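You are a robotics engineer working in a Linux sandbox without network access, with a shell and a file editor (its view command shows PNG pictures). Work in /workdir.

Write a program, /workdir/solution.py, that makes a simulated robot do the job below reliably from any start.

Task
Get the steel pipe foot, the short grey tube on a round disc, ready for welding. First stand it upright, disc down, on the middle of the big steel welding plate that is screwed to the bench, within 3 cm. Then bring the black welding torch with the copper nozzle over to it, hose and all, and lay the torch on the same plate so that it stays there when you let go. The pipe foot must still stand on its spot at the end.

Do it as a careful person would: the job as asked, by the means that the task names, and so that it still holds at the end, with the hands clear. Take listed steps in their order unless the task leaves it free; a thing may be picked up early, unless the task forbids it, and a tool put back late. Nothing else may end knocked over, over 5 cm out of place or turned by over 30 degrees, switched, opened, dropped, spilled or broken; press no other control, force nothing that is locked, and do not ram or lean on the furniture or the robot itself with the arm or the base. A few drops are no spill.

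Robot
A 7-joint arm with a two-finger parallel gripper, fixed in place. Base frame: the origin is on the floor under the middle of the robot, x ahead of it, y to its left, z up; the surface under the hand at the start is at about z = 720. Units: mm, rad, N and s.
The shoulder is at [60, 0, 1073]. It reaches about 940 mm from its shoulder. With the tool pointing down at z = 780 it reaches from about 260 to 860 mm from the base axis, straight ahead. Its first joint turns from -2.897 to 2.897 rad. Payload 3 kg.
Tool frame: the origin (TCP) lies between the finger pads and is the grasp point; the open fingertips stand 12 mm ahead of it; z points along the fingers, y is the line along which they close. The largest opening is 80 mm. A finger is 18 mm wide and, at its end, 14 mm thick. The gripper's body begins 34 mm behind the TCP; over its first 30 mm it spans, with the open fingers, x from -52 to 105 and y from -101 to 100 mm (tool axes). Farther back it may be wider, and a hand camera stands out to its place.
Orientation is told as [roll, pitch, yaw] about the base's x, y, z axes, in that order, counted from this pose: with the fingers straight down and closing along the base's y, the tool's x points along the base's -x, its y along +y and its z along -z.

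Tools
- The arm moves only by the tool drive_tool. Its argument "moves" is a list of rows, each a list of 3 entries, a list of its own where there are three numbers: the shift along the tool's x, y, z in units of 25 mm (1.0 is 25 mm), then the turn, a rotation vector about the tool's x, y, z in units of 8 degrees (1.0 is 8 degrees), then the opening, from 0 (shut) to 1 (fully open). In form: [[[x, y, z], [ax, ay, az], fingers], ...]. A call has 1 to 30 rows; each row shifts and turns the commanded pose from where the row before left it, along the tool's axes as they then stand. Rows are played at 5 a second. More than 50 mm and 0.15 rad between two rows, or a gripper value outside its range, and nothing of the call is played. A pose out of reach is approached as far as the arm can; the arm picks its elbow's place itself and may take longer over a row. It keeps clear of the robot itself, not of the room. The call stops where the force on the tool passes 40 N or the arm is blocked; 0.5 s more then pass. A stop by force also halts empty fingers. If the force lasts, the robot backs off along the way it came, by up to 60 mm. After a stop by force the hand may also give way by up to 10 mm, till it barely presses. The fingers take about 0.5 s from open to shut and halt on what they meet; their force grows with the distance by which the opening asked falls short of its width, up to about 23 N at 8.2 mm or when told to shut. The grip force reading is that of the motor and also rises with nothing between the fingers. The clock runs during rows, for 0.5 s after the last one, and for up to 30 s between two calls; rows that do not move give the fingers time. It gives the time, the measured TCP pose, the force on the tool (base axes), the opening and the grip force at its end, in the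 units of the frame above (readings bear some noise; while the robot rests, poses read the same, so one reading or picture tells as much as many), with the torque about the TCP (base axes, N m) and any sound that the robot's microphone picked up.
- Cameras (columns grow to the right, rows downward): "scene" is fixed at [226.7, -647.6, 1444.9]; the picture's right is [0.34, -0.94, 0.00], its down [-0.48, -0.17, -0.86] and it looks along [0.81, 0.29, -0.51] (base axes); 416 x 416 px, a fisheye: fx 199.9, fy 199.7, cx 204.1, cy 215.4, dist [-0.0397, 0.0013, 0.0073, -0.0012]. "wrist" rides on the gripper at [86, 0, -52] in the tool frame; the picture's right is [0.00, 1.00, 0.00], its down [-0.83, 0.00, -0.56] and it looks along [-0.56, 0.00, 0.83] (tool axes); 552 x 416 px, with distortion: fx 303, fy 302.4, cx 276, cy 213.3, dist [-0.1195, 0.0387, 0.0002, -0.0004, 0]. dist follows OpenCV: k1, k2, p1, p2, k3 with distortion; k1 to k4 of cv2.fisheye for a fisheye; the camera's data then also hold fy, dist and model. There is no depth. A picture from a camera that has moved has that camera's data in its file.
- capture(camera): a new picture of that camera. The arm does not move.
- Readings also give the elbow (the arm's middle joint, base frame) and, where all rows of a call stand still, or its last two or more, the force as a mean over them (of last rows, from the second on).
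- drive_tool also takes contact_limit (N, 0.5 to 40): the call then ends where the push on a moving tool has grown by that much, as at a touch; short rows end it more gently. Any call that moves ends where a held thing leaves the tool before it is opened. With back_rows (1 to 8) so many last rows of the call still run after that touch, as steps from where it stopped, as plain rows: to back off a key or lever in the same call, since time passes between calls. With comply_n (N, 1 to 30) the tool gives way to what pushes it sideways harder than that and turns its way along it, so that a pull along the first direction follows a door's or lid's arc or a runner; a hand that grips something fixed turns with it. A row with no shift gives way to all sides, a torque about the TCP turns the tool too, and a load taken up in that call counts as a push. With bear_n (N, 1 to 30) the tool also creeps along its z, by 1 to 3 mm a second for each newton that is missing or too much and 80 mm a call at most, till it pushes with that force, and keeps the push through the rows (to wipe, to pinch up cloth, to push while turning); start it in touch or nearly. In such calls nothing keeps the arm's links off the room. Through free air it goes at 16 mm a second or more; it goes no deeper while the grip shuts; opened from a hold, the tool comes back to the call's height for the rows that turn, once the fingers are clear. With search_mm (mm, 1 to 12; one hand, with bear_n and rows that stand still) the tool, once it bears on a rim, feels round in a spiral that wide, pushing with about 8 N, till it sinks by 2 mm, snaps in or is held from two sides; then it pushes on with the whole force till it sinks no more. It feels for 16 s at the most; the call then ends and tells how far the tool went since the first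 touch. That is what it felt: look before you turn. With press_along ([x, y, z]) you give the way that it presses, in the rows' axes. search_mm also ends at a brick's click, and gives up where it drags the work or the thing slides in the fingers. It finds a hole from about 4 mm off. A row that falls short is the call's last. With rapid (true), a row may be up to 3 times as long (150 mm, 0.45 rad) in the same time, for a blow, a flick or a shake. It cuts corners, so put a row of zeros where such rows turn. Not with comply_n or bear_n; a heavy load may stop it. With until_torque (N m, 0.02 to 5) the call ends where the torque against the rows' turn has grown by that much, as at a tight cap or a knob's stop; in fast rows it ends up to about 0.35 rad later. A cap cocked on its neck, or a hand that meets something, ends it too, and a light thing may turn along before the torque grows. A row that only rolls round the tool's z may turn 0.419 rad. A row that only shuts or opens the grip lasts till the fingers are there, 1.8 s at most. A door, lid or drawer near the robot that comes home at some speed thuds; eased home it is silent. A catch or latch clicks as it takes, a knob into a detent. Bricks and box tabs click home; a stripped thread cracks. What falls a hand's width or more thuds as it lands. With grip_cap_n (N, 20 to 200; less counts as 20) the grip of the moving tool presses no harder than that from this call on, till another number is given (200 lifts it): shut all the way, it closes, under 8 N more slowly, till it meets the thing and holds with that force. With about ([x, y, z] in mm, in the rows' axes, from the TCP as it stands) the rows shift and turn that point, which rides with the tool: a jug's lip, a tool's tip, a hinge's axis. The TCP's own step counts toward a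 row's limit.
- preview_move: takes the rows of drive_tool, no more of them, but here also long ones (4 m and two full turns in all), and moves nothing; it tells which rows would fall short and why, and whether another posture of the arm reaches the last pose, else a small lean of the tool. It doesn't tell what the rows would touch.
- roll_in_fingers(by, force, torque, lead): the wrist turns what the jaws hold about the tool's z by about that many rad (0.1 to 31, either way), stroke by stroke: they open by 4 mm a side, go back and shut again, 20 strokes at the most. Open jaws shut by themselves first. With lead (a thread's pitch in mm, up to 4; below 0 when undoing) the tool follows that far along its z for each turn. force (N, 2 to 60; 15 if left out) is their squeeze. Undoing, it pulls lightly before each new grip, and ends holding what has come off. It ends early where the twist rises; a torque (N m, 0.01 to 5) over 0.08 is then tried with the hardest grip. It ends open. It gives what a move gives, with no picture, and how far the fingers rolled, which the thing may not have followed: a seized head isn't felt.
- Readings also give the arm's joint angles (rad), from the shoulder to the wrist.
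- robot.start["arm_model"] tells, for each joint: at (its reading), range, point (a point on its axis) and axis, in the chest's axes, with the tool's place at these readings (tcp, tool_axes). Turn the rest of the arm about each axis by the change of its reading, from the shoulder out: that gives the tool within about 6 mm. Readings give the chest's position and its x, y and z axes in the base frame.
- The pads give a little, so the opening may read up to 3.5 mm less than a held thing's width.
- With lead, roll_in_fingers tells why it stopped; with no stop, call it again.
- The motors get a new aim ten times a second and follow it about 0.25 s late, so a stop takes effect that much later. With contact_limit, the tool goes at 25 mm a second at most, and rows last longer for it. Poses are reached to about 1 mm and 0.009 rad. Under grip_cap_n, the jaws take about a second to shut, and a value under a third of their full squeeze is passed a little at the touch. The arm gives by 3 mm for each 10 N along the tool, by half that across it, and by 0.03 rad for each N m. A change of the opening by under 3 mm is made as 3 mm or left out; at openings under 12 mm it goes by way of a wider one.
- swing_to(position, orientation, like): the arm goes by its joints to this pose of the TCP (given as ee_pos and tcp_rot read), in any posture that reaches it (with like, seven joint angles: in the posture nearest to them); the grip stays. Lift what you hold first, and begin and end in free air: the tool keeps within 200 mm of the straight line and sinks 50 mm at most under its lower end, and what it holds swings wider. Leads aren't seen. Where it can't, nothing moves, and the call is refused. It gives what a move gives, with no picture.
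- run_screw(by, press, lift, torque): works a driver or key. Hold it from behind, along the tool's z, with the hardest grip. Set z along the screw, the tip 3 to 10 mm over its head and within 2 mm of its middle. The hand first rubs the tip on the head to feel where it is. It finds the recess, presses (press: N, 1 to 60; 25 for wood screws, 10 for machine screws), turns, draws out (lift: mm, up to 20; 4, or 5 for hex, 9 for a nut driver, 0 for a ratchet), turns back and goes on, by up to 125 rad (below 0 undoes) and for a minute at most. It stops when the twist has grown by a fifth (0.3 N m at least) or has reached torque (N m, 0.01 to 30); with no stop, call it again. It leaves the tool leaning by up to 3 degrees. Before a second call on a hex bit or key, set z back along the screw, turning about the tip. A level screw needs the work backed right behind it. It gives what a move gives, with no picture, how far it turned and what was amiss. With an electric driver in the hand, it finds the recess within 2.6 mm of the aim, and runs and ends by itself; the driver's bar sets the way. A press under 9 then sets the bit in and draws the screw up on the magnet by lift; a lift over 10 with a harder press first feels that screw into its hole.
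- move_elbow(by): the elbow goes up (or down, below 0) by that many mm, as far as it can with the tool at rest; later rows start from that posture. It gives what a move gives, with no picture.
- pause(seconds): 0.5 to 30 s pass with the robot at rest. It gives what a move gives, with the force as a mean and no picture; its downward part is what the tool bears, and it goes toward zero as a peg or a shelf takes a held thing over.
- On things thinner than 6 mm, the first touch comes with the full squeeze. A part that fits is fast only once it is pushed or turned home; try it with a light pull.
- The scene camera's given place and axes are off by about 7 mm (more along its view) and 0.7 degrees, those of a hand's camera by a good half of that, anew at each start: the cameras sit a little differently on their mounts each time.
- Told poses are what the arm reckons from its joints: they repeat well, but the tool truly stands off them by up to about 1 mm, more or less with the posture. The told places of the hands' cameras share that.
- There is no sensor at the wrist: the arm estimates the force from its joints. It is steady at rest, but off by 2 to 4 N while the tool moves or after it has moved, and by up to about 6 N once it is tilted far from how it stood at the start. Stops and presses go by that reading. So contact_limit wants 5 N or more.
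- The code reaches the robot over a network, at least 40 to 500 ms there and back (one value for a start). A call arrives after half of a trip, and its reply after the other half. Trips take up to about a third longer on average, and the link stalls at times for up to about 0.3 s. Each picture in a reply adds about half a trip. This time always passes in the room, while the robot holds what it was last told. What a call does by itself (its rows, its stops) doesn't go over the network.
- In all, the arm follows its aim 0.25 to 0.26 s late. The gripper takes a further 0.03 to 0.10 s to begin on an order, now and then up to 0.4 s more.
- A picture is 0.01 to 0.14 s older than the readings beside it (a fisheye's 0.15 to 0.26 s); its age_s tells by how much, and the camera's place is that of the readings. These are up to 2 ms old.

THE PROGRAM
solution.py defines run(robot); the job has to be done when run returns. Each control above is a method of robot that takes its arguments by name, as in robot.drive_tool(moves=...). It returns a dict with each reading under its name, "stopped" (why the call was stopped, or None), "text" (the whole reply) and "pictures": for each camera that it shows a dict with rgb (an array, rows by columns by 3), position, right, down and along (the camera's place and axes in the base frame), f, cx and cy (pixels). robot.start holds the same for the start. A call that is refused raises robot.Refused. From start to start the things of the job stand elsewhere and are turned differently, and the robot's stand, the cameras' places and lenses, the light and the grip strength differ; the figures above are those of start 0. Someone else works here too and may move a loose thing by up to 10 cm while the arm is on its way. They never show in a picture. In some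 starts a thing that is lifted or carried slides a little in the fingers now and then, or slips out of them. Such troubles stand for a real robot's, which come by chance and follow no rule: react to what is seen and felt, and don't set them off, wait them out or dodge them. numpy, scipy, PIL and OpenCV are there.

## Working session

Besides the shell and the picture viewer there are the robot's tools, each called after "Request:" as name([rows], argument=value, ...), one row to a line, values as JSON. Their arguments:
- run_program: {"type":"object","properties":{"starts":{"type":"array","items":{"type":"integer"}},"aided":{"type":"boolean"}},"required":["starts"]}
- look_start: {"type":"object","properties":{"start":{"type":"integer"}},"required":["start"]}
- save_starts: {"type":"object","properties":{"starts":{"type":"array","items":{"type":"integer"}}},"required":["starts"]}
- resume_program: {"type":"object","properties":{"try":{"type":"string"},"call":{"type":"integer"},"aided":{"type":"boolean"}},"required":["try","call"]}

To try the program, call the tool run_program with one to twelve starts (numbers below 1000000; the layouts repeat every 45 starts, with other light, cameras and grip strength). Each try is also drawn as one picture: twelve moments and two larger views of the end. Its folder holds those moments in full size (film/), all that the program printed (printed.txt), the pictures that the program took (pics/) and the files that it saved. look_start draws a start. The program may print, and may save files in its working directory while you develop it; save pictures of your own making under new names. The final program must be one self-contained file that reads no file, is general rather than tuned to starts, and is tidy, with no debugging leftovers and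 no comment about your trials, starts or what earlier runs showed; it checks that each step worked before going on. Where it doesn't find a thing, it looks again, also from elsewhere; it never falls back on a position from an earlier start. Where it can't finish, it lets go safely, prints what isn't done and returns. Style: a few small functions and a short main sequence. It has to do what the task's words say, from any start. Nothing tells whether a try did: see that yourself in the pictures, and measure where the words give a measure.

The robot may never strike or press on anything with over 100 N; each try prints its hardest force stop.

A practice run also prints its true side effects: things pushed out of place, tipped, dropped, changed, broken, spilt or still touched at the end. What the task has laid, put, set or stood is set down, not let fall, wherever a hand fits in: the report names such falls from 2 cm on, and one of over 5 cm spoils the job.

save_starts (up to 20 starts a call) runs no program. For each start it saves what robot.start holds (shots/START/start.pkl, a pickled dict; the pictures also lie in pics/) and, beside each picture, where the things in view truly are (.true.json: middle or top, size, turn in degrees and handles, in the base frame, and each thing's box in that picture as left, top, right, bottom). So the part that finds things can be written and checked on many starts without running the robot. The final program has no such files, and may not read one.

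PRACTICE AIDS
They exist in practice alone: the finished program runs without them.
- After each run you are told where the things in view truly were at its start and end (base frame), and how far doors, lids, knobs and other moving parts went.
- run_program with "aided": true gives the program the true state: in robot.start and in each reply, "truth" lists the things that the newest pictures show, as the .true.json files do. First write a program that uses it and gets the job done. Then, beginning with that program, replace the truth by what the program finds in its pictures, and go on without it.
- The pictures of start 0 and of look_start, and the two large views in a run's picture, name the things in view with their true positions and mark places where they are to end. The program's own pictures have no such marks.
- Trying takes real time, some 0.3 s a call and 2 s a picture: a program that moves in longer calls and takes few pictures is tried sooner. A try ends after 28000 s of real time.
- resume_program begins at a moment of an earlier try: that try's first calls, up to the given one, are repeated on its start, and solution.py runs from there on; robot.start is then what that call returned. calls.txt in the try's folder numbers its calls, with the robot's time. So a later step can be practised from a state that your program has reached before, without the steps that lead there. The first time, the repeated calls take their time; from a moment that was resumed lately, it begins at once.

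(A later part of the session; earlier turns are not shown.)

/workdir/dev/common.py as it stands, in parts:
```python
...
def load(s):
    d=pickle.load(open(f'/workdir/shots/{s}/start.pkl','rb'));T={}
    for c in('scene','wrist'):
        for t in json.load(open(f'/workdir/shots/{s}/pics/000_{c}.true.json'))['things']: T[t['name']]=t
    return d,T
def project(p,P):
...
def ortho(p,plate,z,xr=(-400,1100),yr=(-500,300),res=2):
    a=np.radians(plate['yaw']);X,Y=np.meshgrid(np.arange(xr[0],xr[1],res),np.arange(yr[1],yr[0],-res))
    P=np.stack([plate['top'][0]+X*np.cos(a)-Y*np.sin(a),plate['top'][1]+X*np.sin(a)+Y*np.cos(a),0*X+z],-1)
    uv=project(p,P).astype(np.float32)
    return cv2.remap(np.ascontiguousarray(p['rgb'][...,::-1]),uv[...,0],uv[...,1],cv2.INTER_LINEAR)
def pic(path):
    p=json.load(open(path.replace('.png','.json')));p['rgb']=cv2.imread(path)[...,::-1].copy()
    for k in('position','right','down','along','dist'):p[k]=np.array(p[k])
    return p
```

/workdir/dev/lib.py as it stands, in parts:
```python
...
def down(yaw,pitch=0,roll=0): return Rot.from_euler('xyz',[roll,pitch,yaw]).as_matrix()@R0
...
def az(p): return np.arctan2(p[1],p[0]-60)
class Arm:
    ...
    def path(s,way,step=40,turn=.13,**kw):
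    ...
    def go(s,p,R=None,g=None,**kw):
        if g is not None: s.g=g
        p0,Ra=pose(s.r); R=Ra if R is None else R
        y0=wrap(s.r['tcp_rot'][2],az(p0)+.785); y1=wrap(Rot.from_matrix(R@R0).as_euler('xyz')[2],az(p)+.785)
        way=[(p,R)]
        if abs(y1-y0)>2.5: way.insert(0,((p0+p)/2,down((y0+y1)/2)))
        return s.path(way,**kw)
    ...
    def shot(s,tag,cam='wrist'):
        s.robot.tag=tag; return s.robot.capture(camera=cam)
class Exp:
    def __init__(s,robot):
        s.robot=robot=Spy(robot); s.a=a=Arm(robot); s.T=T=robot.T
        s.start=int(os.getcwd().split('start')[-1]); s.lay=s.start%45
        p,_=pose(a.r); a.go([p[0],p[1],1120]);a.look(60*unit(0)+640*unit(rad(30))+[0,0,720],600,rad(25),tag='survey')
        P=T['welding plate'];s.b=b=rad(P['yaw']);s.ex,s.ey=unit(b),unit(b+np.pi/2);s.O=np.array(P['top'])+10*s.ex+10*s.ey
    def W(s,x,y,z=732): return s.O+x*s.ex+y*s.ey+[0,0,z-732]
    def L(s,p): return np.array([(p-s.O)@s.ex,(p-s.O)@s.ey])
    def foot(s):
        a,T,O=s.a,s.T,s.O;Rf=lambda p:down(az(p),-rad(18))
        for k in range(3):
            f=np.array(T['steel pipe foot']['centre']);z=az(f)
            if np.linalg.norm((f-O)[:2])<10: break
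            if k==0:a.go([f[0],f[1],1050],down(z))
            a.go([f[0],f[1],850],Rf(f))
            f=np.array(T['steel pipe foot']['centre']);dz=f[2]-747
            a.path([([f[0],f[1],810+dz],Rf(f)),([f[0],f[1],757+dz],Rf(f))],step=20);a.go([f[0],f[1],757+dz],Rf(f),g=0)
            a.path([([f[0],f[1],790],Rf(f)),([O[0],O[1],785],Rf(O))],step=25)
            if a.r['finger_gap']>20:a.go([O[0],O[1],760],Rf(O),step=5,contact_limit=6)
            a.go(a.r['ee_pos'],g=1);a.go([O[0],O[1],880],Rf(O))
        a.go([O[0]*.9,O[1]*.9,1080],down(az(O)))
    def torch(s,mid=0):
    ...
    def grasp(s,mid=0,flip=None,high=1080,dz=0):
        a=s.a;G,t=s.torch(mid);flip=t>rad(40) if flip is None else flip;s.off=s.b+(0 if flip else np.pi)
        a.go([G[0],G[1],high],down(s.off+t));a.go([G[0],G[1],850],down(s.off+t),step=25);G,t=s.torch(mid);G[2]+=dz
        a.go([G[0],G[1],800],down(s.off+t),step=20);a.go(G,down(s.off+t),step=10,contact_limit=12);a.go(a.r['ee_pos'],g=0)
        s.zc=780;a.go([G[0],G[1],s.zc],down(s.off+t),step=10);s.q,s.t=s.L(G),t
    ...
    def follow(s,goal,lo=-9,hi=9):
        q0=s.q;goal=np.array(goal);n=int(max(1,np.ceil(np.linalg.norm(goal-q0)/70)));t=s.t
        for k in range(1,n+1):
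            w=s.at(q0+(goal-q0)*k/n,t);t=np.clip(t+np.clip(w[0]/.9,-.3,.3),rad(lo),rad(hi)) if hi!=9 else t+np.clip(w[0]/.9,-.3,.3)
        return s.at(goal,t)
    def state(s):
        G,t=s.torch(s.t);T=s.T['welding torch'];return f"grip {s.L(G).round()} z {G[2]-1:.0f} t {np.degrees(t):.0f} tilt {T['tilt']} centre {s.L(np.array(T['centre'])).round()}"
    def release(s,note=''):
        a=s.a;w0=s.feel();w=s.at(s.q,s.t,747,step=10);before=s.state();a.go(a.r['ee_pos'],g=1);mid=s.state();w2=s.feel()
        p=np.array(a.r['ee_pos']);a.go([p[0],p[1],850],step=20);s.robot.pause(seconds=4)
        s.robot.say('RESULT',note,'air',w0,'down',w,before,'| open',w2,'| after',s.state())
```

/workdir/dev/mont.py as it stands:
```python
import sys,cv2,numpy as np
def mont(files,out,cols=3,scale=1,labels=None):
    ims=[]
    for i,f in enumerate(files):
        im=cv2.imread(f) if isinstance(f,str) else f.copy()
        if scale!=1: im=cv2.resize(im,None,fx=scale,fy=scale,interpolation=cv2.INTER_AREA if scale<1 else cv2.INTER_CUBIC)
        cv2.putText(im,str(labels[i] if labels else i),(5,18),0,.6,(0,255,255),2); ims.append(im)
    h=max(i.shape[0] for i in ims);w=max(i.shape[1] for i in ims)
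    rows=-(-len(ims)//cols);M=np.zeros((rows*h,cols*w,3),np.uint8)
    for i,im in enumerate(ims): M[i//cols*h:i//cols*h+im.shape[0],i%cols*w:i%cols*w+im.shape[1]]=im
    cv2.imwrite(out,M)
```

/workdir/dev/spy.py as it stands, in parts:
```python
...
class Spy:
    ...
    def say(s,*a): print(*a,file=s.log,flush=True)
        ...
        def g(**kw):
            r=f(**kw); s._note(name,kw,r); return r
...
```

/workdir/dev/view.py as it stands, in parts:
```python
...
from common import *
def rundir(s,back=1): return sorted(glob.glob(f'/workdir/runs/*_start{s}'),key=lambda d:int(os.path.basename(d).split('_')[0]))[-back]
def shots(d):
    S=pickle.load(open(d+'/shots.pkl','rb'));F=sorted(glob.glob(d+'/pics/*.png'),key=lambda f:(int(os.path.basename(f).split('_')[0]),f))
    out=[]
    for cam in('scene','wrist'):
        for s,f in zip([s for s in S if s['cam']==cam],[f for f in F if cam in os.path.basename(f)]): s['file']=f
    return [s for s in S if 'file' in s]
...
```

View /workdir/dev/t.png

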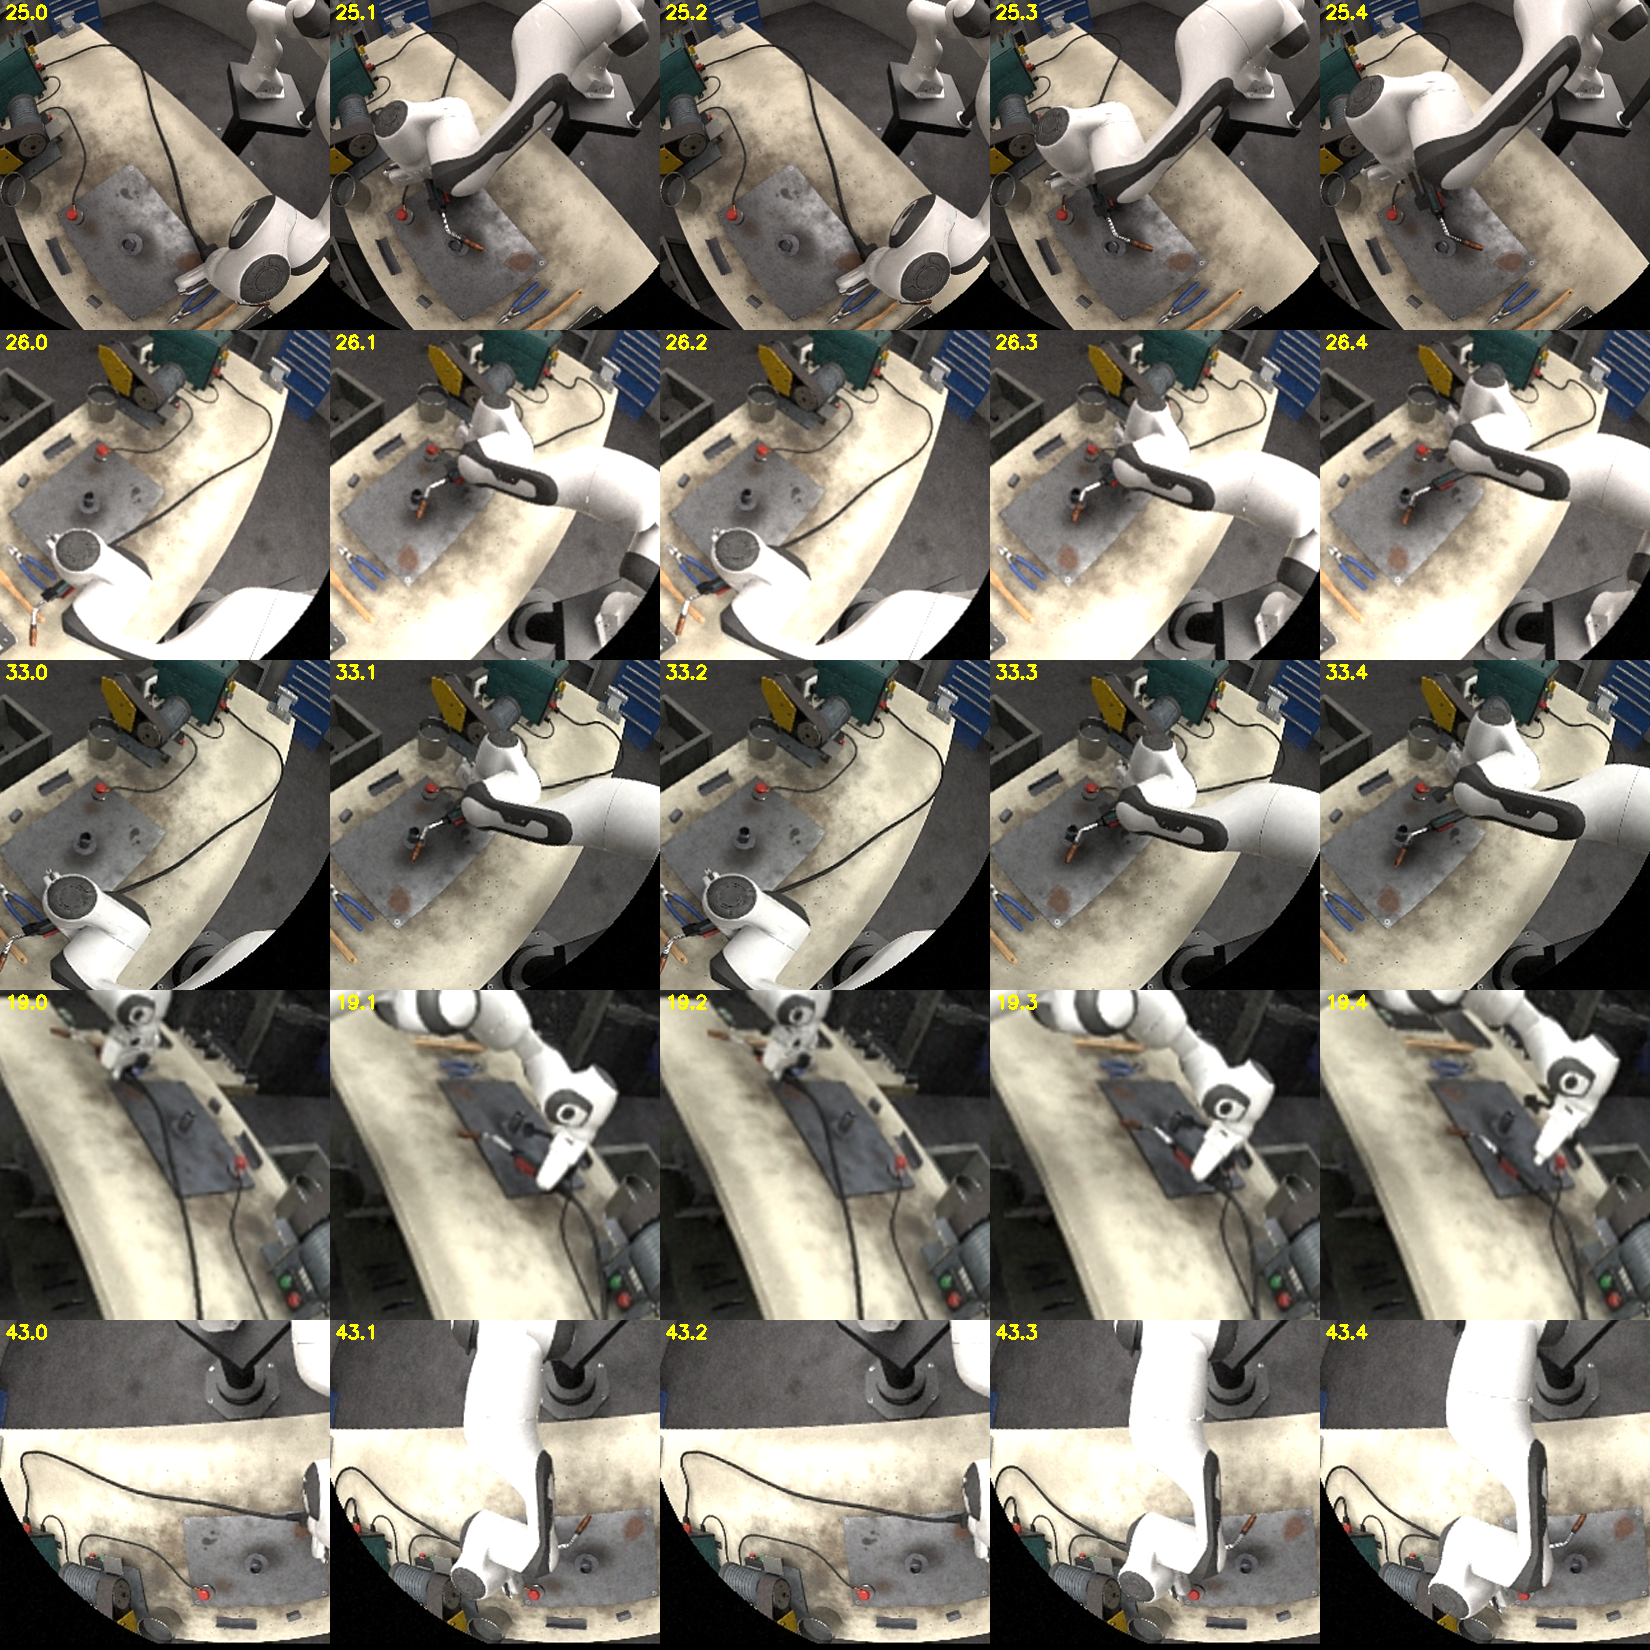

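```bash
cd /workdir/dev; cat > o.py <<'E'
from view import *
ims=[]
for d in sys.argv[2:]:
    S=shots('/workdir/runs/'+d.replace('s','_start'));P=dict(S[-1]['truth']['welding plate']);a=np.radians(P['yaw'])
    P['top']=np.array(P['top'])+10*np.array([np.cos(a)-np.sin(a),np.sin(a)+np.cos(a),0])
    x=[x for x in S if x['tag']==sys.argv[1]][0];im=ortho(pic(x['file']),P,724,(100,1300),(-500,150),1.5)
    for X in range(200,1300,100): cv2.line(im,(int((X-100)/1.5),0),(int((X-100)/1.5),6),(0,255,255));cv2.putText(im,str(X),(int((X-100)/1.5)-12,18),0,.4,(0,255,255))
    for Y in range(-400,150,100): cv2.putText(im,str(Y),(0,int((150-Y)/1.5)+4),0,.4,(0,255,255))
    ims.append(im)
mont(ims,'t.png',2,1,['']*9)
E
python3 o.py survey 009s16 009s8 009s14 009s27; python3 - <<'E'
import sys;sys.path.insert(0,'/workdir/dev')
from view import *
for d in ('009_start16','009_start8'):
    T=shots('/workdir/runs/'+d)[-1]['truth']
    for k in T:
        if any(w in k for w in('rag','hose','lead','magnet')): print(T[k])
E
cat > ../solution.py <<'E'
import sys; sys.path.insert(0,'/workdir/dev')
from lib import *
def run(robot):
    e=Exp(robot);e.foot();e.grasp(flip=True);say=e.robot.say;a=e.a
    def sweep(pts,lo,hi):
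        out=[]
        for *q,z in pts:
            e.zc=z;w=e.follow(q,lo,hi);out.append(f"{q[0]},{z}:t{np.degrees(e.t):.0f} M{w[0]:.2f} F{w[1]:.1f},{w[2]:.1f},{w[3]:.0f}")
            if np.hypot(w[1],w[2])>24 or a.r['finger_gap']<20: break
        say('RESULT',*out,'gap',a.r['finger_gap']);a.shot('scene','scene')
    e.follow((e.q[0]-40,min(e.q[1],-130)),-20,120)
    sweep([(420,-130,780),(420,-130,950),(420,-130,1150)],-20,120)
    sweep([(300,-130,1150),(200,-130,1150),(100,-130,1150),(0,-130,1150)],-20,120)
    sweep([(30,-130,1050),(60,-130,950),(90,-120,850),(120,-100,780)],-10,70)
    sweep([(150,-60,780),(175,-45,780)],-10,70)
    e.release('end');a.shot('scene','scene')
E
```

```text
{'name': 'earth magnet', 'centre': [724.0, 617.0, 755.0], 'size': [59.0, 50.0, 46.0], 'yaw': -70.0, 'tilt': 0, 'foot_top_z': [732.0, 778.0]}
{'name': 'earth lead', 'centre': [924.0, 285.0, 728.0], 'corners': [[735.0, 588.0, 750.0], [735.0, 588.0, 750.0], [1037.0, 66.0, 749.0], [1105.0, 254.0, 724.0]], 'top_z': 760.0}
{'name': 'white rag', 'centre': [947.0, -158.0, 723.0], 'corners': [[1083.0, -146.0, 723.0], [932.0, -21.0, 724.0], [804.0, -173.0, 725.0], [956.0, -299.0, 723.0]], 'top_z': 725.0, 'own_corners': [[804.0, -173.0, 725.0], [956.0, -299.0, 723.0], [1083.0, -146.0, 723.0], [932.0, -21.0, 724.0]], 'lies_open': 1.0}
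{'name': 'earth magnet', 'centre': [653.0, 546.0, 755.0], 'size': [59.0, 50.0, 46.0], 'yaw': -70.0, 'tilt': 0, 'foot_top_z': [732.0, 778.0]}
{'name': 'earth lead', 'centre': [854.0, 215.0, 728.0], 'corners': [[664.0, 517.0, 750.0], [664.0, 517.0, 750.0], [966.0, -4.0, 749.0], [1034.0, 184.0, 724.0]], 'top_z': 760.0}
{'name': 'white rag', 'centre': [877.0, -229.0, 723.0], 'corners': [[1013.0, -217.0, 723.0], [861.0, -91.0, 724.0], [734.0, -243.0, 725.0], [886.0, -369.0, 723.0]], 'top_z': 725.0, 'own_corners': [[734.0, -243.0, 725.0], [886.0, -369.0, 723.0], [1013.0, -217.0, 723.0], [861.0, -91.0, 724.0]], 'lies_open': 1.0}
{'name': 'torch hose', 'centre': [1090.0, -108.0, 738.0], 'corners': [[1366.0, -191.0, 726.0], [797.0, 208.0, 778.0], [765.0, 177.0, 780.0], [1276.0, -295.0, 726.0]], 'top_z': 780.0}
```

View /workdir/dev/t.png

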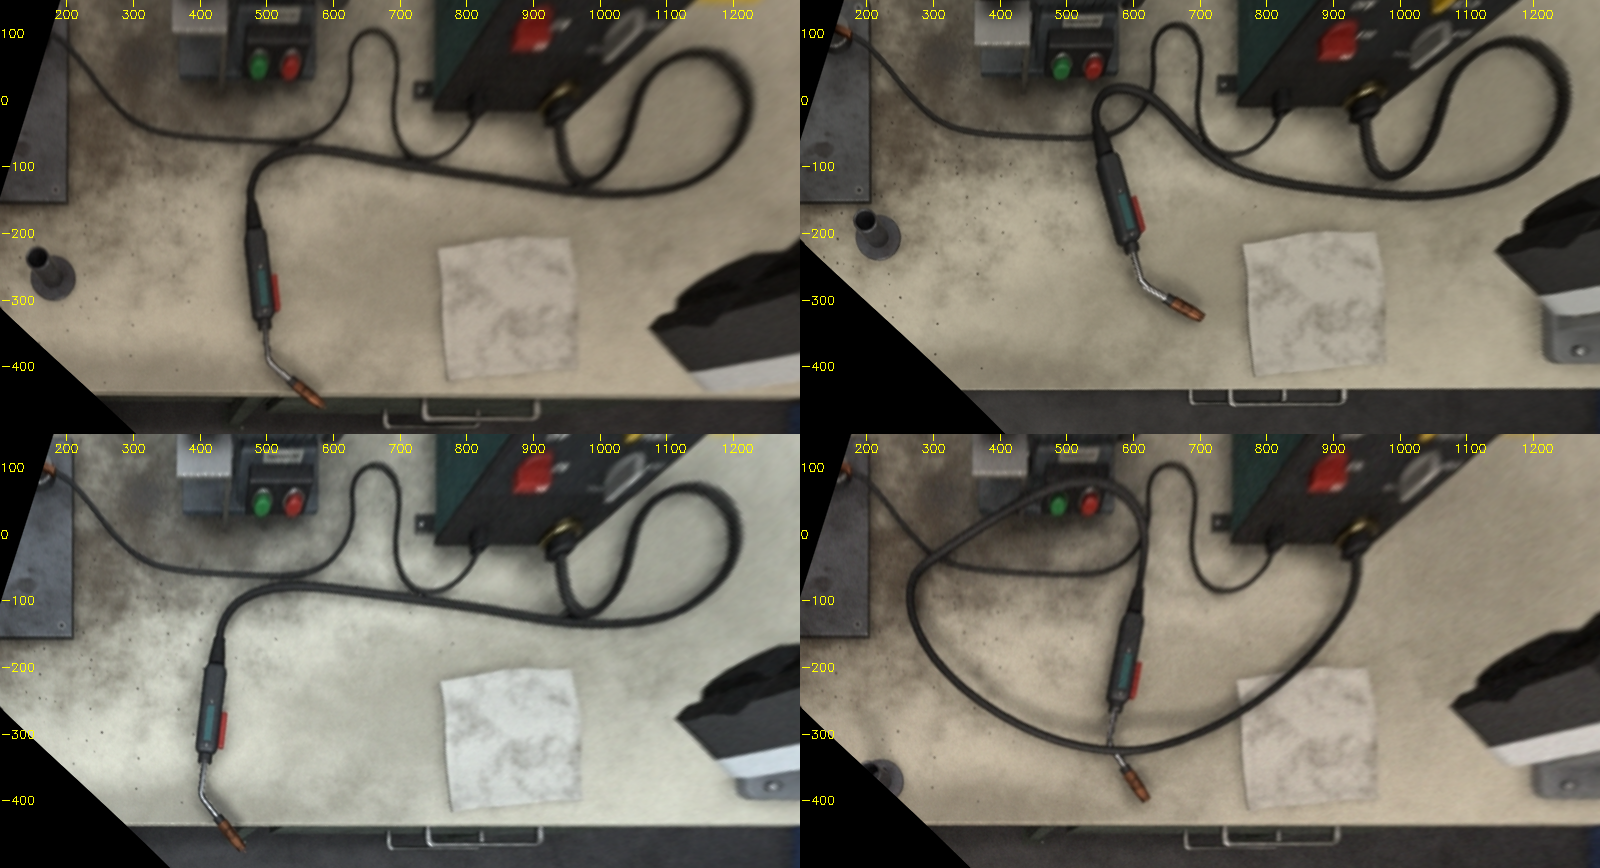

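Request:
run_program(starts=[25,33,43], aided=true)

```text
start 25: the program ran to its end; ended at 102 s after 67 calls; force stops 0; side effects: none; picture: runs/013_start25/film.png
truly, at the start (base frame, mm): steel pipe foot middle [304.0, 501.0, 747.0], turned 51.0 degrees; welding plate top [466.0, 665.0, 732.0], turned -45.0 degrees; welding torch middle [679.0, 72.0, 735.0], turned -21.0 degrees
truly, at the end (base frame, mm): steel pipe foot middle [481.0, 666.0, 759.0], turned 33.0 degrees; welding plate top [466.0, 665.0, 732.0], turned -45.0 degrees; welding torch middle [508.0, 550.0, 747.0], turned -57.0 degrees; torch trigger middle [527.0, 537.0, 747.0], slid to -0.0 (shut 0.0, open 5.0); earth magnet middle [653.0, 617.0, 755.0], turned -70.0 degrees; drive wheel middle [824.0, 449.0, 850.0], turned to 0.0 degrees (shut 0.0, open 360.0); angle iron offcut middle [689.0, 760.0, 735.0], turned -51.0 degrees; quench pot middle [855.0, 608.0, 773.0], turned -45.0 degrees; bench grinder start button middle [828.0, 335.0, 765.0], slid to -0.0 (shut 0.0, open 5.0); bench grinder stop button middle [859.0, 304.0, 765.0], slid to -0.0 (shut 0.0, open 5.0); steel lug middle [558.0, 870.0, 735.0], turned -30.0 degrees; earth lead middle [853.0, 285.0, 728.0]; pliers middle [300.0, 834.0, 728.0], turned 50.0 degrees
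truly, parts that move: drive wheel turns from 0 (shut) to 360 (open) degrees: 0 at the start, 0 to 0 on the way, 0 at the end; bench scale tare button slides from 0 (shut) to 2 (open) mm: -0 at the start, -0 to -0 on the way, -0 at the end; current dial turns from -60 (shut) to 60 (open) degrees: 0 at the start, 0 to 0 on the way, 0 at the end; welder power switch turns from 0 (shut) to 90 (open) degrees: 90 at the start, 90 to 90 on the way, 90 at the end; torch trigger slides from 0 (shut) to 5 (open) mm: -0 at the start, -0 to -0 on the way, -0 at the end; bench grinder stop button slides from 0 (shut) to 5 (open) mm: -0 at the start, -0 to -0 on the way, -0 at the end; trigger mode switch turns from 0 (shut) to 90 (open) degrees: 0 at the start, 0 to 0 on the way, 0 at the end; bench grinder start button slides from 0 (shut) to 5 (open) mm: -0 at the start, -0 to -0 on the way, -0 at the end

start 33: the program ran to its end; ended at 80 s after 62 calls; force stops 0; side effects: none; picture: runs/013_start33/film.png
truly, at the start (base frame, mm): steel pipe foot middle [373.0, 334.0, 747.0], turned 7.0 degrees; welding plate top [502.0, 629.0, 732.0], turned -45.0 degrees; welding torch middle [710.0, 24.0, 735.0], turned -37.0 degrees
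truly, at the end (base frame, mm): steel pipe foot middle [516.0, 629.0, 759.0], turned 14.0 degrees; welding plate top [502.0, 629.0, 732.0], turned -45.0 degrees; welding torch middle [643.0, 382.0, 742.0], turned -38.0 degrees; torch trigger middle [664.0, 376.0, 742.0], slid to -0.0 (shut 0.0, open 5.0); earth magnet middle [689.0, 581.0, 755.0], turned -70.0 degrees; drive wheel middle [859.0, 414.0, 850.0], turned to 0.0 degrees (shut 0.0, open 360.0); angle iron offcut middle [725.0, 725.0, 735.0], turned -51.0 degrees; quench pot middle [891.0, 573.0, 773.0], turned -45.0 degrees; bench grinder start button middle [863.0, 299.0, 765.0], slid to -0.0 (shut 0.0, open 5.0); steel lug middle [594.0, 834.0, 735.0], turned -30.0 degrees; earth lead middle [889.0, 250.0, 728.0]; pliers middle [335.0, 798.0, 728.0], turned 50.0 degrees
truly, parts that move: drive wheel turns from 0 (shut) to 360 (open) degrees: 0 at the start, 0 to 0 on the way, 0 at the end; current dial turns from -60 (shut) to 60 (open) degrees: 0 at the start, 0 to 0 on the way, 0 at the end; torch trigger slides from 0 (shut) to 5 (open) mm: -0 at the start, -0 to -0 on the way, -0 at the end; welder power switch turns from 0 (shut) to 90 (open) degrees: 90 at the start, 90 to 90 on the way, 90 at the end; trigger mode switch turns from 0 (shut) to 90 (open) degrees: 0 at the start, 0 to 0 on the way, 0 at the end; bench grinder stop button slides from 0 (shut) to 5 (open) mm: -0 at the start, -0 to -0 on the way, -0 at the end; bench grinder start button slides from 0 (shut) to 5 (open) mm: -0 at the start, -0 to -0 on the way, -0 at the end; upper bench drawer slides from 0 (shut) to 360 (open) mm: 0 at the start, 0 to 0 on the way, 0 at the end

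start 43: the program ran to its end; ended at 85 s after 60 calls; force stops 0; side effects: none; picture: runs/013_start43/film.png
truly, at the start (base frame, mm): steel pipe foot middle [437.0, 385.0, 747.0], turned 156.0 degrees; welding plate top [573.0, 629.0, 732.0], turned -45.0 degrees; welding torch middle [668.0, 90.0, 735.0], turned -18.0 degrees
truly, at the end (base frame, mm): steel pipe foot middle [587.0, 630.0, 759.0], turned 160.0 degrees; welding plate top [573.0, 629.0, 732.0], turned -45.0 degrees; welding torch middle [702.0, 410.0, 742.0], turned -34.0 degrees; torch trigger middle [724.0, 405.0, 742.0], slid to -0.0 (shut 0.0, open 5.0); earth magnet middle [760.0, 581.0, 755.0], turned -70.0 degrees; drive wheel middle [930.0, 414.0, 850.0], turned to 0.0 degrees (shut 0.0, open 360.0); angle iron offcut middle [795.0, 725.0, 735.0], turned -51.0 degrees; quench pot middle [962.0, 573.0, 773.0], turned -45.0 degrees; bench grinder start button middle [934.0, 299.0, 765.0], slid to -0.0 (shut 0.0, open 5.0); bench grinder stop button middle [965.0, 268.0, 765.0], slid to -0.0 (shut 0.0, open 5.0); steel lug middle [665.0, 834.0, 735.0], turned -30.0 degrees; earth lead middle [960.0, 250.0, 728.0]; pliers middle [406.0, 798.0, 728.0], turned 50.0 degrees
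truly, parts that move: torch trigger slides from 0 (shut) to 5 (open) mm: -0 at the start, -0 to -0 on the way, -0 at the end; drive wheel turns from 0 (shut) to 360 (open) degrees: 0 at the start, 0 to 0 on the way, 0 at the end; bench grinder start button slides from 0 (shut) to 5 (open) mm: -0 at the start, -0 to -0 on the way, -0 at the end; bench grinder stop button slides from 0 (shut) to 5 (open) mm: -0 at the start, -0 to -0 on the way, -0 at the end; welder power switch turns from 0 (shut) to 90 (open) degrees: 90 at the start, 90 to 90 on the way, 90 at the end; current dial turns from -60 (shut) to 60 (open) degrees: 0 at the start, 0 to 0 on the way, 0 at the end; upper bench drawer slides from 0 (shut) to 360 (open) mm: 0 at the start, 0 to 0 on the way, 0 at the end
```

```bash
cd /workdir/dev; ./res 25 33 43; python3 view.py s 25 33 43
```

```text
== 25
420,780:t14 M0.04 F3.1,-0.7,-6 420,950:t7 M0.11 F2.8,0.3,-8 420,1150:t-6 M-0.02 F3.6,-0.3,-7 gap 33.9
300,1150:t-10 M-0.02 F2.6,-1.1,-8 200,1150:t-7 M-0.13 F4.0,-0.1,-8 100,1150:t-16 M-0.09 F3.5,-1.1,-8 0,1150:t-8 M-0.11 F4.0,-1.6,-8 gap 33.9
30,1050:t-10 M-0.17 F2.7,-1.6,-7 60,950:t-10 M-0.14 F2.5,-0.8,-7 90,850:t-10 M-0.12 F2.3,-2.4,-7 120,780:t-10 M-0.07 F1.5,-1.2,-5 gap 33.9
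150,780:t-10 M-0.15 F1.1,-0.9,-6 175,780:t-10 M-0.17 F0.8,-2.1,-5 gap 33.9
end air [-0.17 0.85 -2.12 -5 ] down [-0.25 -1.13 0.28 1.7 ] grip [176 -45.] z 747 t -10 tilt 0 centre [ 96 -61.] | open [-0.22 -0.71 0.42 -0.3 ] | after grip [183 -49.] z 747 t -12 tilt 0 centre [101 -62.]
== 33
420,780:t3 M0.09 F2.7,0.7,-6 420,950:t8 M0.04 F1.7,0.1,-7 420,1150:t11 M-0.04 F2.8,0.1,-6 gap 33.8
300,1150:t18 M0.01 F2.3,1.0,-6 200,1150:t13 M0.09 F3.7,0.1,-6 100,1150:t19 M-0.08 F4.1,0.8,-6 0,1150:t12 M0.00 F5.7,1.0,-7 gap 33.8
30,1050:t10 M-0.09 F3.2,0.3,-5 60,950:t8 M-0.02 F4.0,0.9,-5 90,850:t11 M0.00 F3.4,0.3,-6 120,780:t5 M-0.01 F4.6,-0.2,-5 gap 33.8
150,780:t4 M-0.02 F4.7,-0.9,-6 175,780:t9 M-0.15 F3.2,-1.1,-5 gap 33.8
end air [-0.15 3.18 -1.06 -5.2 ] down [-0.13 4.03 -0.64 1.5 ] grip [176 -45.] z 749 t 9 tilt 2 centre [106 -86.] | open [ 0.05 1.34 -0.35 0.7 ] | after grip [336 -47.] z 742 t 7 tilt 1 centre [264 -85.]
== 43
420,780:t8 M0.09 F-0.1,-0.2,-7 420,950:t7 M-0.04 F0.3,0.3,-6 420,1150:t10 M0.16 F2.8,1.3,-8 gap 34.0
300,1150:t23 M0.03 F3.6,0.6,-6 200,1150:t21 M-0.01 F2.5,0.9,-8 100,1150:t21 M0.00 F2.3,1.0,-8 0,1150:t14 M0.01 F5.2,-0.3,-8 gap 34.0
30,1050:t10 M0.12 F0.6,2.3,-6 60,950:t17 M-0.01 F4.0,1.8,-7 90,850:t9 M0.10 F2.8,-0.6,-6 120,780:t21 M-0.08 F2.0,0.1,-5 gap 34.0
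150,780:t21 M-0.08 F3.9,-0.2,-6 175,780:t8 M0.03 F3.5,0.9,-5 gap 34.0
end air [ 0.03 3.46 0.92 -5 ] down [ 0.17 6.15 1.34 -1.5 ] grip [177 -44.] z 747 t 8 tilt 0 centre [105 -84.] | open [ 0.07 0.07 -0.07 -0.4 ] | after grip [306 -31.] z 743 t 11 tilt 1 centre [236 -74.]
```

View /workdir/dev/t.png

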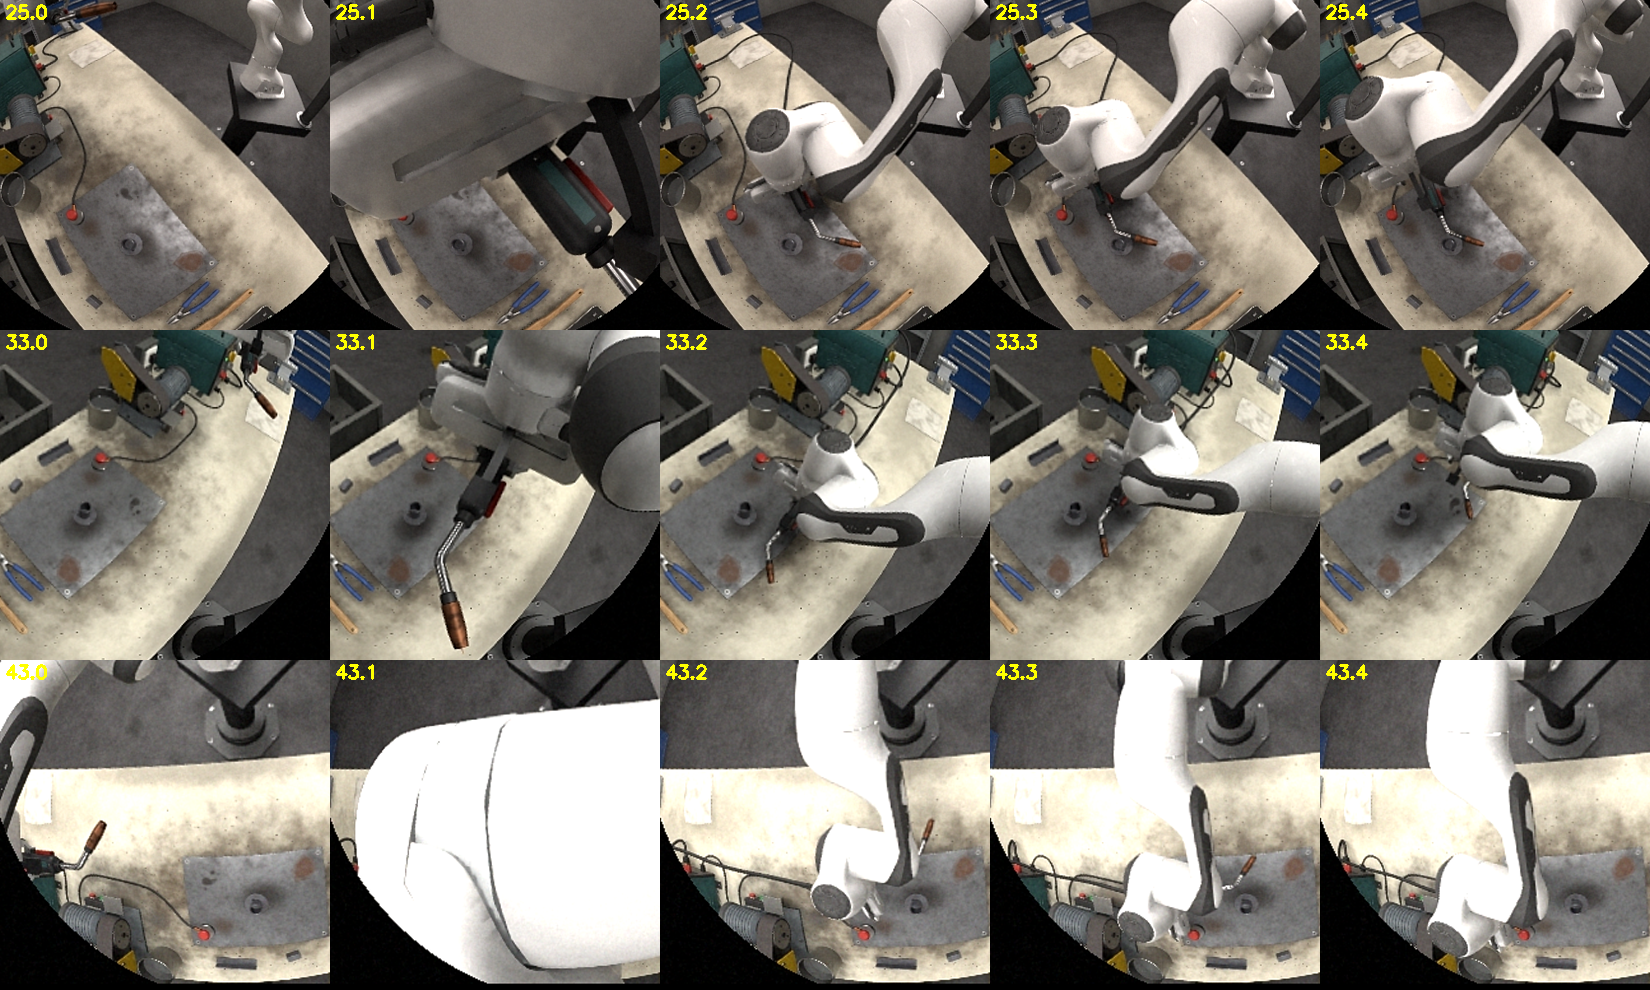

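```bash
cd /workdir/dev; cat > cam.py <<'E'
from common import *
out=[]
for s in range(45):
    d,T=load(s);P=T.get('welding plate')
    if not P: continue
    b=np.radians(P['yaw']);ex=np.array([np.cos(b),np.sin(b),0]);ey=np.array([-ex[1],ex[0],0]);O=np.array(P['top'])+10*ex+10*ey
    p=d['pictures']['scene'];c=np.array(p['position']);u=project(p,np.array([O+x*ex+y*ey for x,y in((1200,-100),(900,-420),(700,-100))]))
    ok=(u>5).all() and (u<410).all()
    out.append(f"{s}:({(c-O)@ex:.0f},{(c-O)@ey:.0f},{c[2]:.0f}){'*%.0f'%np.linalg.norm(u[0]-u[2]) if ok else ''}")
print(*out)
E
python3 cam.py; grep -n "stopped" ../runs/012_start43/log.txt | cut -c1-250; grep -B3 -n "40" ../runs/012_start43/calls.txt | head -5; sed -n 1,7p ../runs/012_start43/log.txt | cut -c1-150
```

```text
0:(699,-1108,1445)*76 1:(-562,-540,1286)*26 3:(-222,-198,1282)*35 4:(-219,-242,1443)*38 5:(628,-1229,1445)*70 6:(-168,-193,1283)*36 7:(-337,-316,1446)*34 8:(584,-954,1292) 9:(-289,-312,1285)*32 10:(-112,-296,1445)*46 11:(-140,-72,1286)*40 12:(-387,-268,1288)*28 13:(513,-1175,1444) 14:(-92,-71,1283)*41 15:(526,-458,1282) 16:(592,-1050,1448)*78 17:(582,-956,1285) 18:(-171,-247,1282)*37 19:(711,-930,1443) 20:(873,-981,1283)*94 21:(-344,-261,1449) 22:(-342,-309,1283) 23:(-144,-74,1286) 24:(-147,-71,1442) 25:(-43,-70,1282)*43 26:(-220,-192,1442)*38 27:(568,-1233,1445) 28:(-167,-198,1286)*38 29:(-111,-300,1286)*41 30:(667,-874,1284)*95 32:(-413,-543,1287)*31 33:(-220,-190,1443)*39 34:(871,-982,1443)*86 35:(12,-124,1281)*46 36:(588,-1008,1441) 37:(-288,-261,1445)*36 38:(-166,-243,1293)*38 39:(-46,-120,1441)*47 40:(664,-827,1443)*87 41:(-117,-349,1281)*39 42:(822,-607,1296) 43:(-41,-227,1448) 44:(-40,-223,1276)
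8:13s survey drive_tool [463, 430, 790] [0, -18, 47] F [-1.7, 0.6, -0.1] M [-0.11, -0.1, -0.1] g 33.7 q7 -0.377 stopped in row 6: the force on the tool passed its limit at 40 N (the   | T [724, 103, 735] -18.0 0 F [464, 427, 747] 0
9:15s survey drive_tool [476, 450, 789] [0, -18, 47] F [-1.4, 0.9, 2.9] M [-0.16, 0.11, -0.05] g 0.0 q7 -0.356 stopped in row 7: the force on the tool changed by as much as was aske  | T [724, 103, 735] -18.0 0 F [474, 442, 747] 0
16:27s survey drive_tool [587, 629, 769] [0, -18, 50] F [0.2, 0.9, -2.8] M [-0.19, -0.05, -0.05] g 32.0 q7 -0.148 stopped in row 5: the force on the tool changed by as much as was aske  | T [724, 103, 735] -18.0 0 F [587, 629, 760] 0
37-37 58.3 s drive_tool
38-38 59.4 s drive_tool
39-39 60.6 s drive_tool
40:40 61.8 s drive_tool
0s  start [189, 475, 980] [0, 0, 0] F [0.0, 0.0, 0.0] M [0.0, 0.0, 0.0] g 79.9 q7 1.306   | T [724, 103, 735] -18.0 0 F [437, 385, 747] 0
1s  drive_tool [189, 475, 1119] [0, 0, 0] F [-0.8, 0.0, -1.0] M [-0.11, -0.04, -0.08] g 79.9 q7 1.299   | T [724, 103, 735] -18.0 0 F [437, 385, 747] 
4s  drive_tool [468, 237, 1211] [0, 1, 30] F [-1.3, -0.1, 0.4] M [-0.15, -0.25, -0.01] g 79.9 q7 0.124   | T [724, 103, 735] -18.0 0 F [437, 385, 747]
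6s survey drive_tool [438, 384, 1049] [0, 0, 45] F [-0.1, 0.4, 0.4] M [-0.17, 0.0, -0.02] g 79.9 q7 0.009   | T [724, 103, 735] -18.0 0 F [437, 385, 7
8s survey drive_tool [436, 385, 850] [0, -18, 46] F [0.2, 0.4, 0.4] M [-0.2, 0.12, 0.03] g 79.9 q7 -0.363   | T [724, 103, 735] -18.0 0 F [437, 385, 7
10s survey drive_tool [437, 386, 757] [0, -18, 45] F [-0.3, 0.0, -0.1] M [-0.17, 0.03, -0.03] g 79.9 q7 -0.452   | T [724, 103, 735] -18.0 0 F [437, 3
11s survey drive_tool [437, 385, 757] [0, -18, 45] F [-0.1, 0.2, 0.5] M [-0.14, -0.06, -0.1] g 32.6 q7 -0.452   | T [724, 103, 735] -18.0 0 F [438, 38
```

```bash
cd /workdir; python3 - <<'E'
s=open('dev/lib.py').read()
s=s.replace("a.path([([f[0],f[1],790],Rf(f)),([O[0],O[1],785],Rf(O))],step=25)","a.path([([f[0],f[1],800],Rf(f)),([O[0],O[1],800],Rf(O))],step=25)")
s=s.replace("a.go([O[0]*.9,O[1]*.9,1080],down(az(O)))","a.go([O[0]*.85,O[1]*.85,1000],down(az(O)))")
s=s.replace("    def state(s):","""    def sweep(e,pts,lo=-30,hi=120):
        out=[];a=e.a
        for *q,z in pts:
            e.zc=z;w=e.follow(q,lo,hi);out.append(f"{q[0]},{q[1]},{z}:t{np.degrees(e.t):.0f} F{w[1]:.1f},{w[2]:.1f}")
            if np.hypot(w[1],w[2])>24 or a.r['finger_gap']<20: break
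        a.shot('scene','scene');g=e.T.get('white rag')
        e.robot.say('RESULT',*out,'gap',a.r['finger_gap'],'rag',g and e.L(np.array(g['centre'])).round())
    def ensure(e):
        a=e.a
        if a.r['finger_gap']<20:
            e.robot.say('RESULT slipped');a.go(a.r['ee_pos'],g=1);a.go(np.array(a.r['ee_pos'])+[0,0,80]);e.grasp(flip=True,high=860)
    def state(s):""")
open('dev/lib.py','w').write(s)
E
cat > solution.py <<'E'
import sys; sys.path.insert(0,'/workdir/dev')
from lib import *
S={0:[[(420,-130,1000)],[(300,-400,1000),(150,-400,1000),(0,-400,1000)],[(50,-350,880),(100,-300,780)]],
   1:[[(420,-130,900)],[(200,-130,900),(100,-130,900),(0,-130,900),(-100,-130,900),(-170,-130,900)],[(0,-130,840),(100,-130,780)]],
   2:[[(420,-130,1000)],[(200,-200,1000),(0,-300,1000),(-150,-300,1000)],[(-50,-250,880),(50,-200,780)]]}
def run(robot):
    e=Exp(robot);e.foot();e.grasp(flip=True,high=1000);a=e.a
    e.follow((e.q[0]-40,min(e.q[1],-130)),-20,120);e.follow((350,-130),-20,120);e.ensure()
    for p in S[e.start//45]: e.sweep(p)
    e.sweep([(120,-120,780),(150,-60,780),(175,-45,780)],-10,70)
    e.release('end');a.shot('scene','scene')
E
```

```text
(no output)
```

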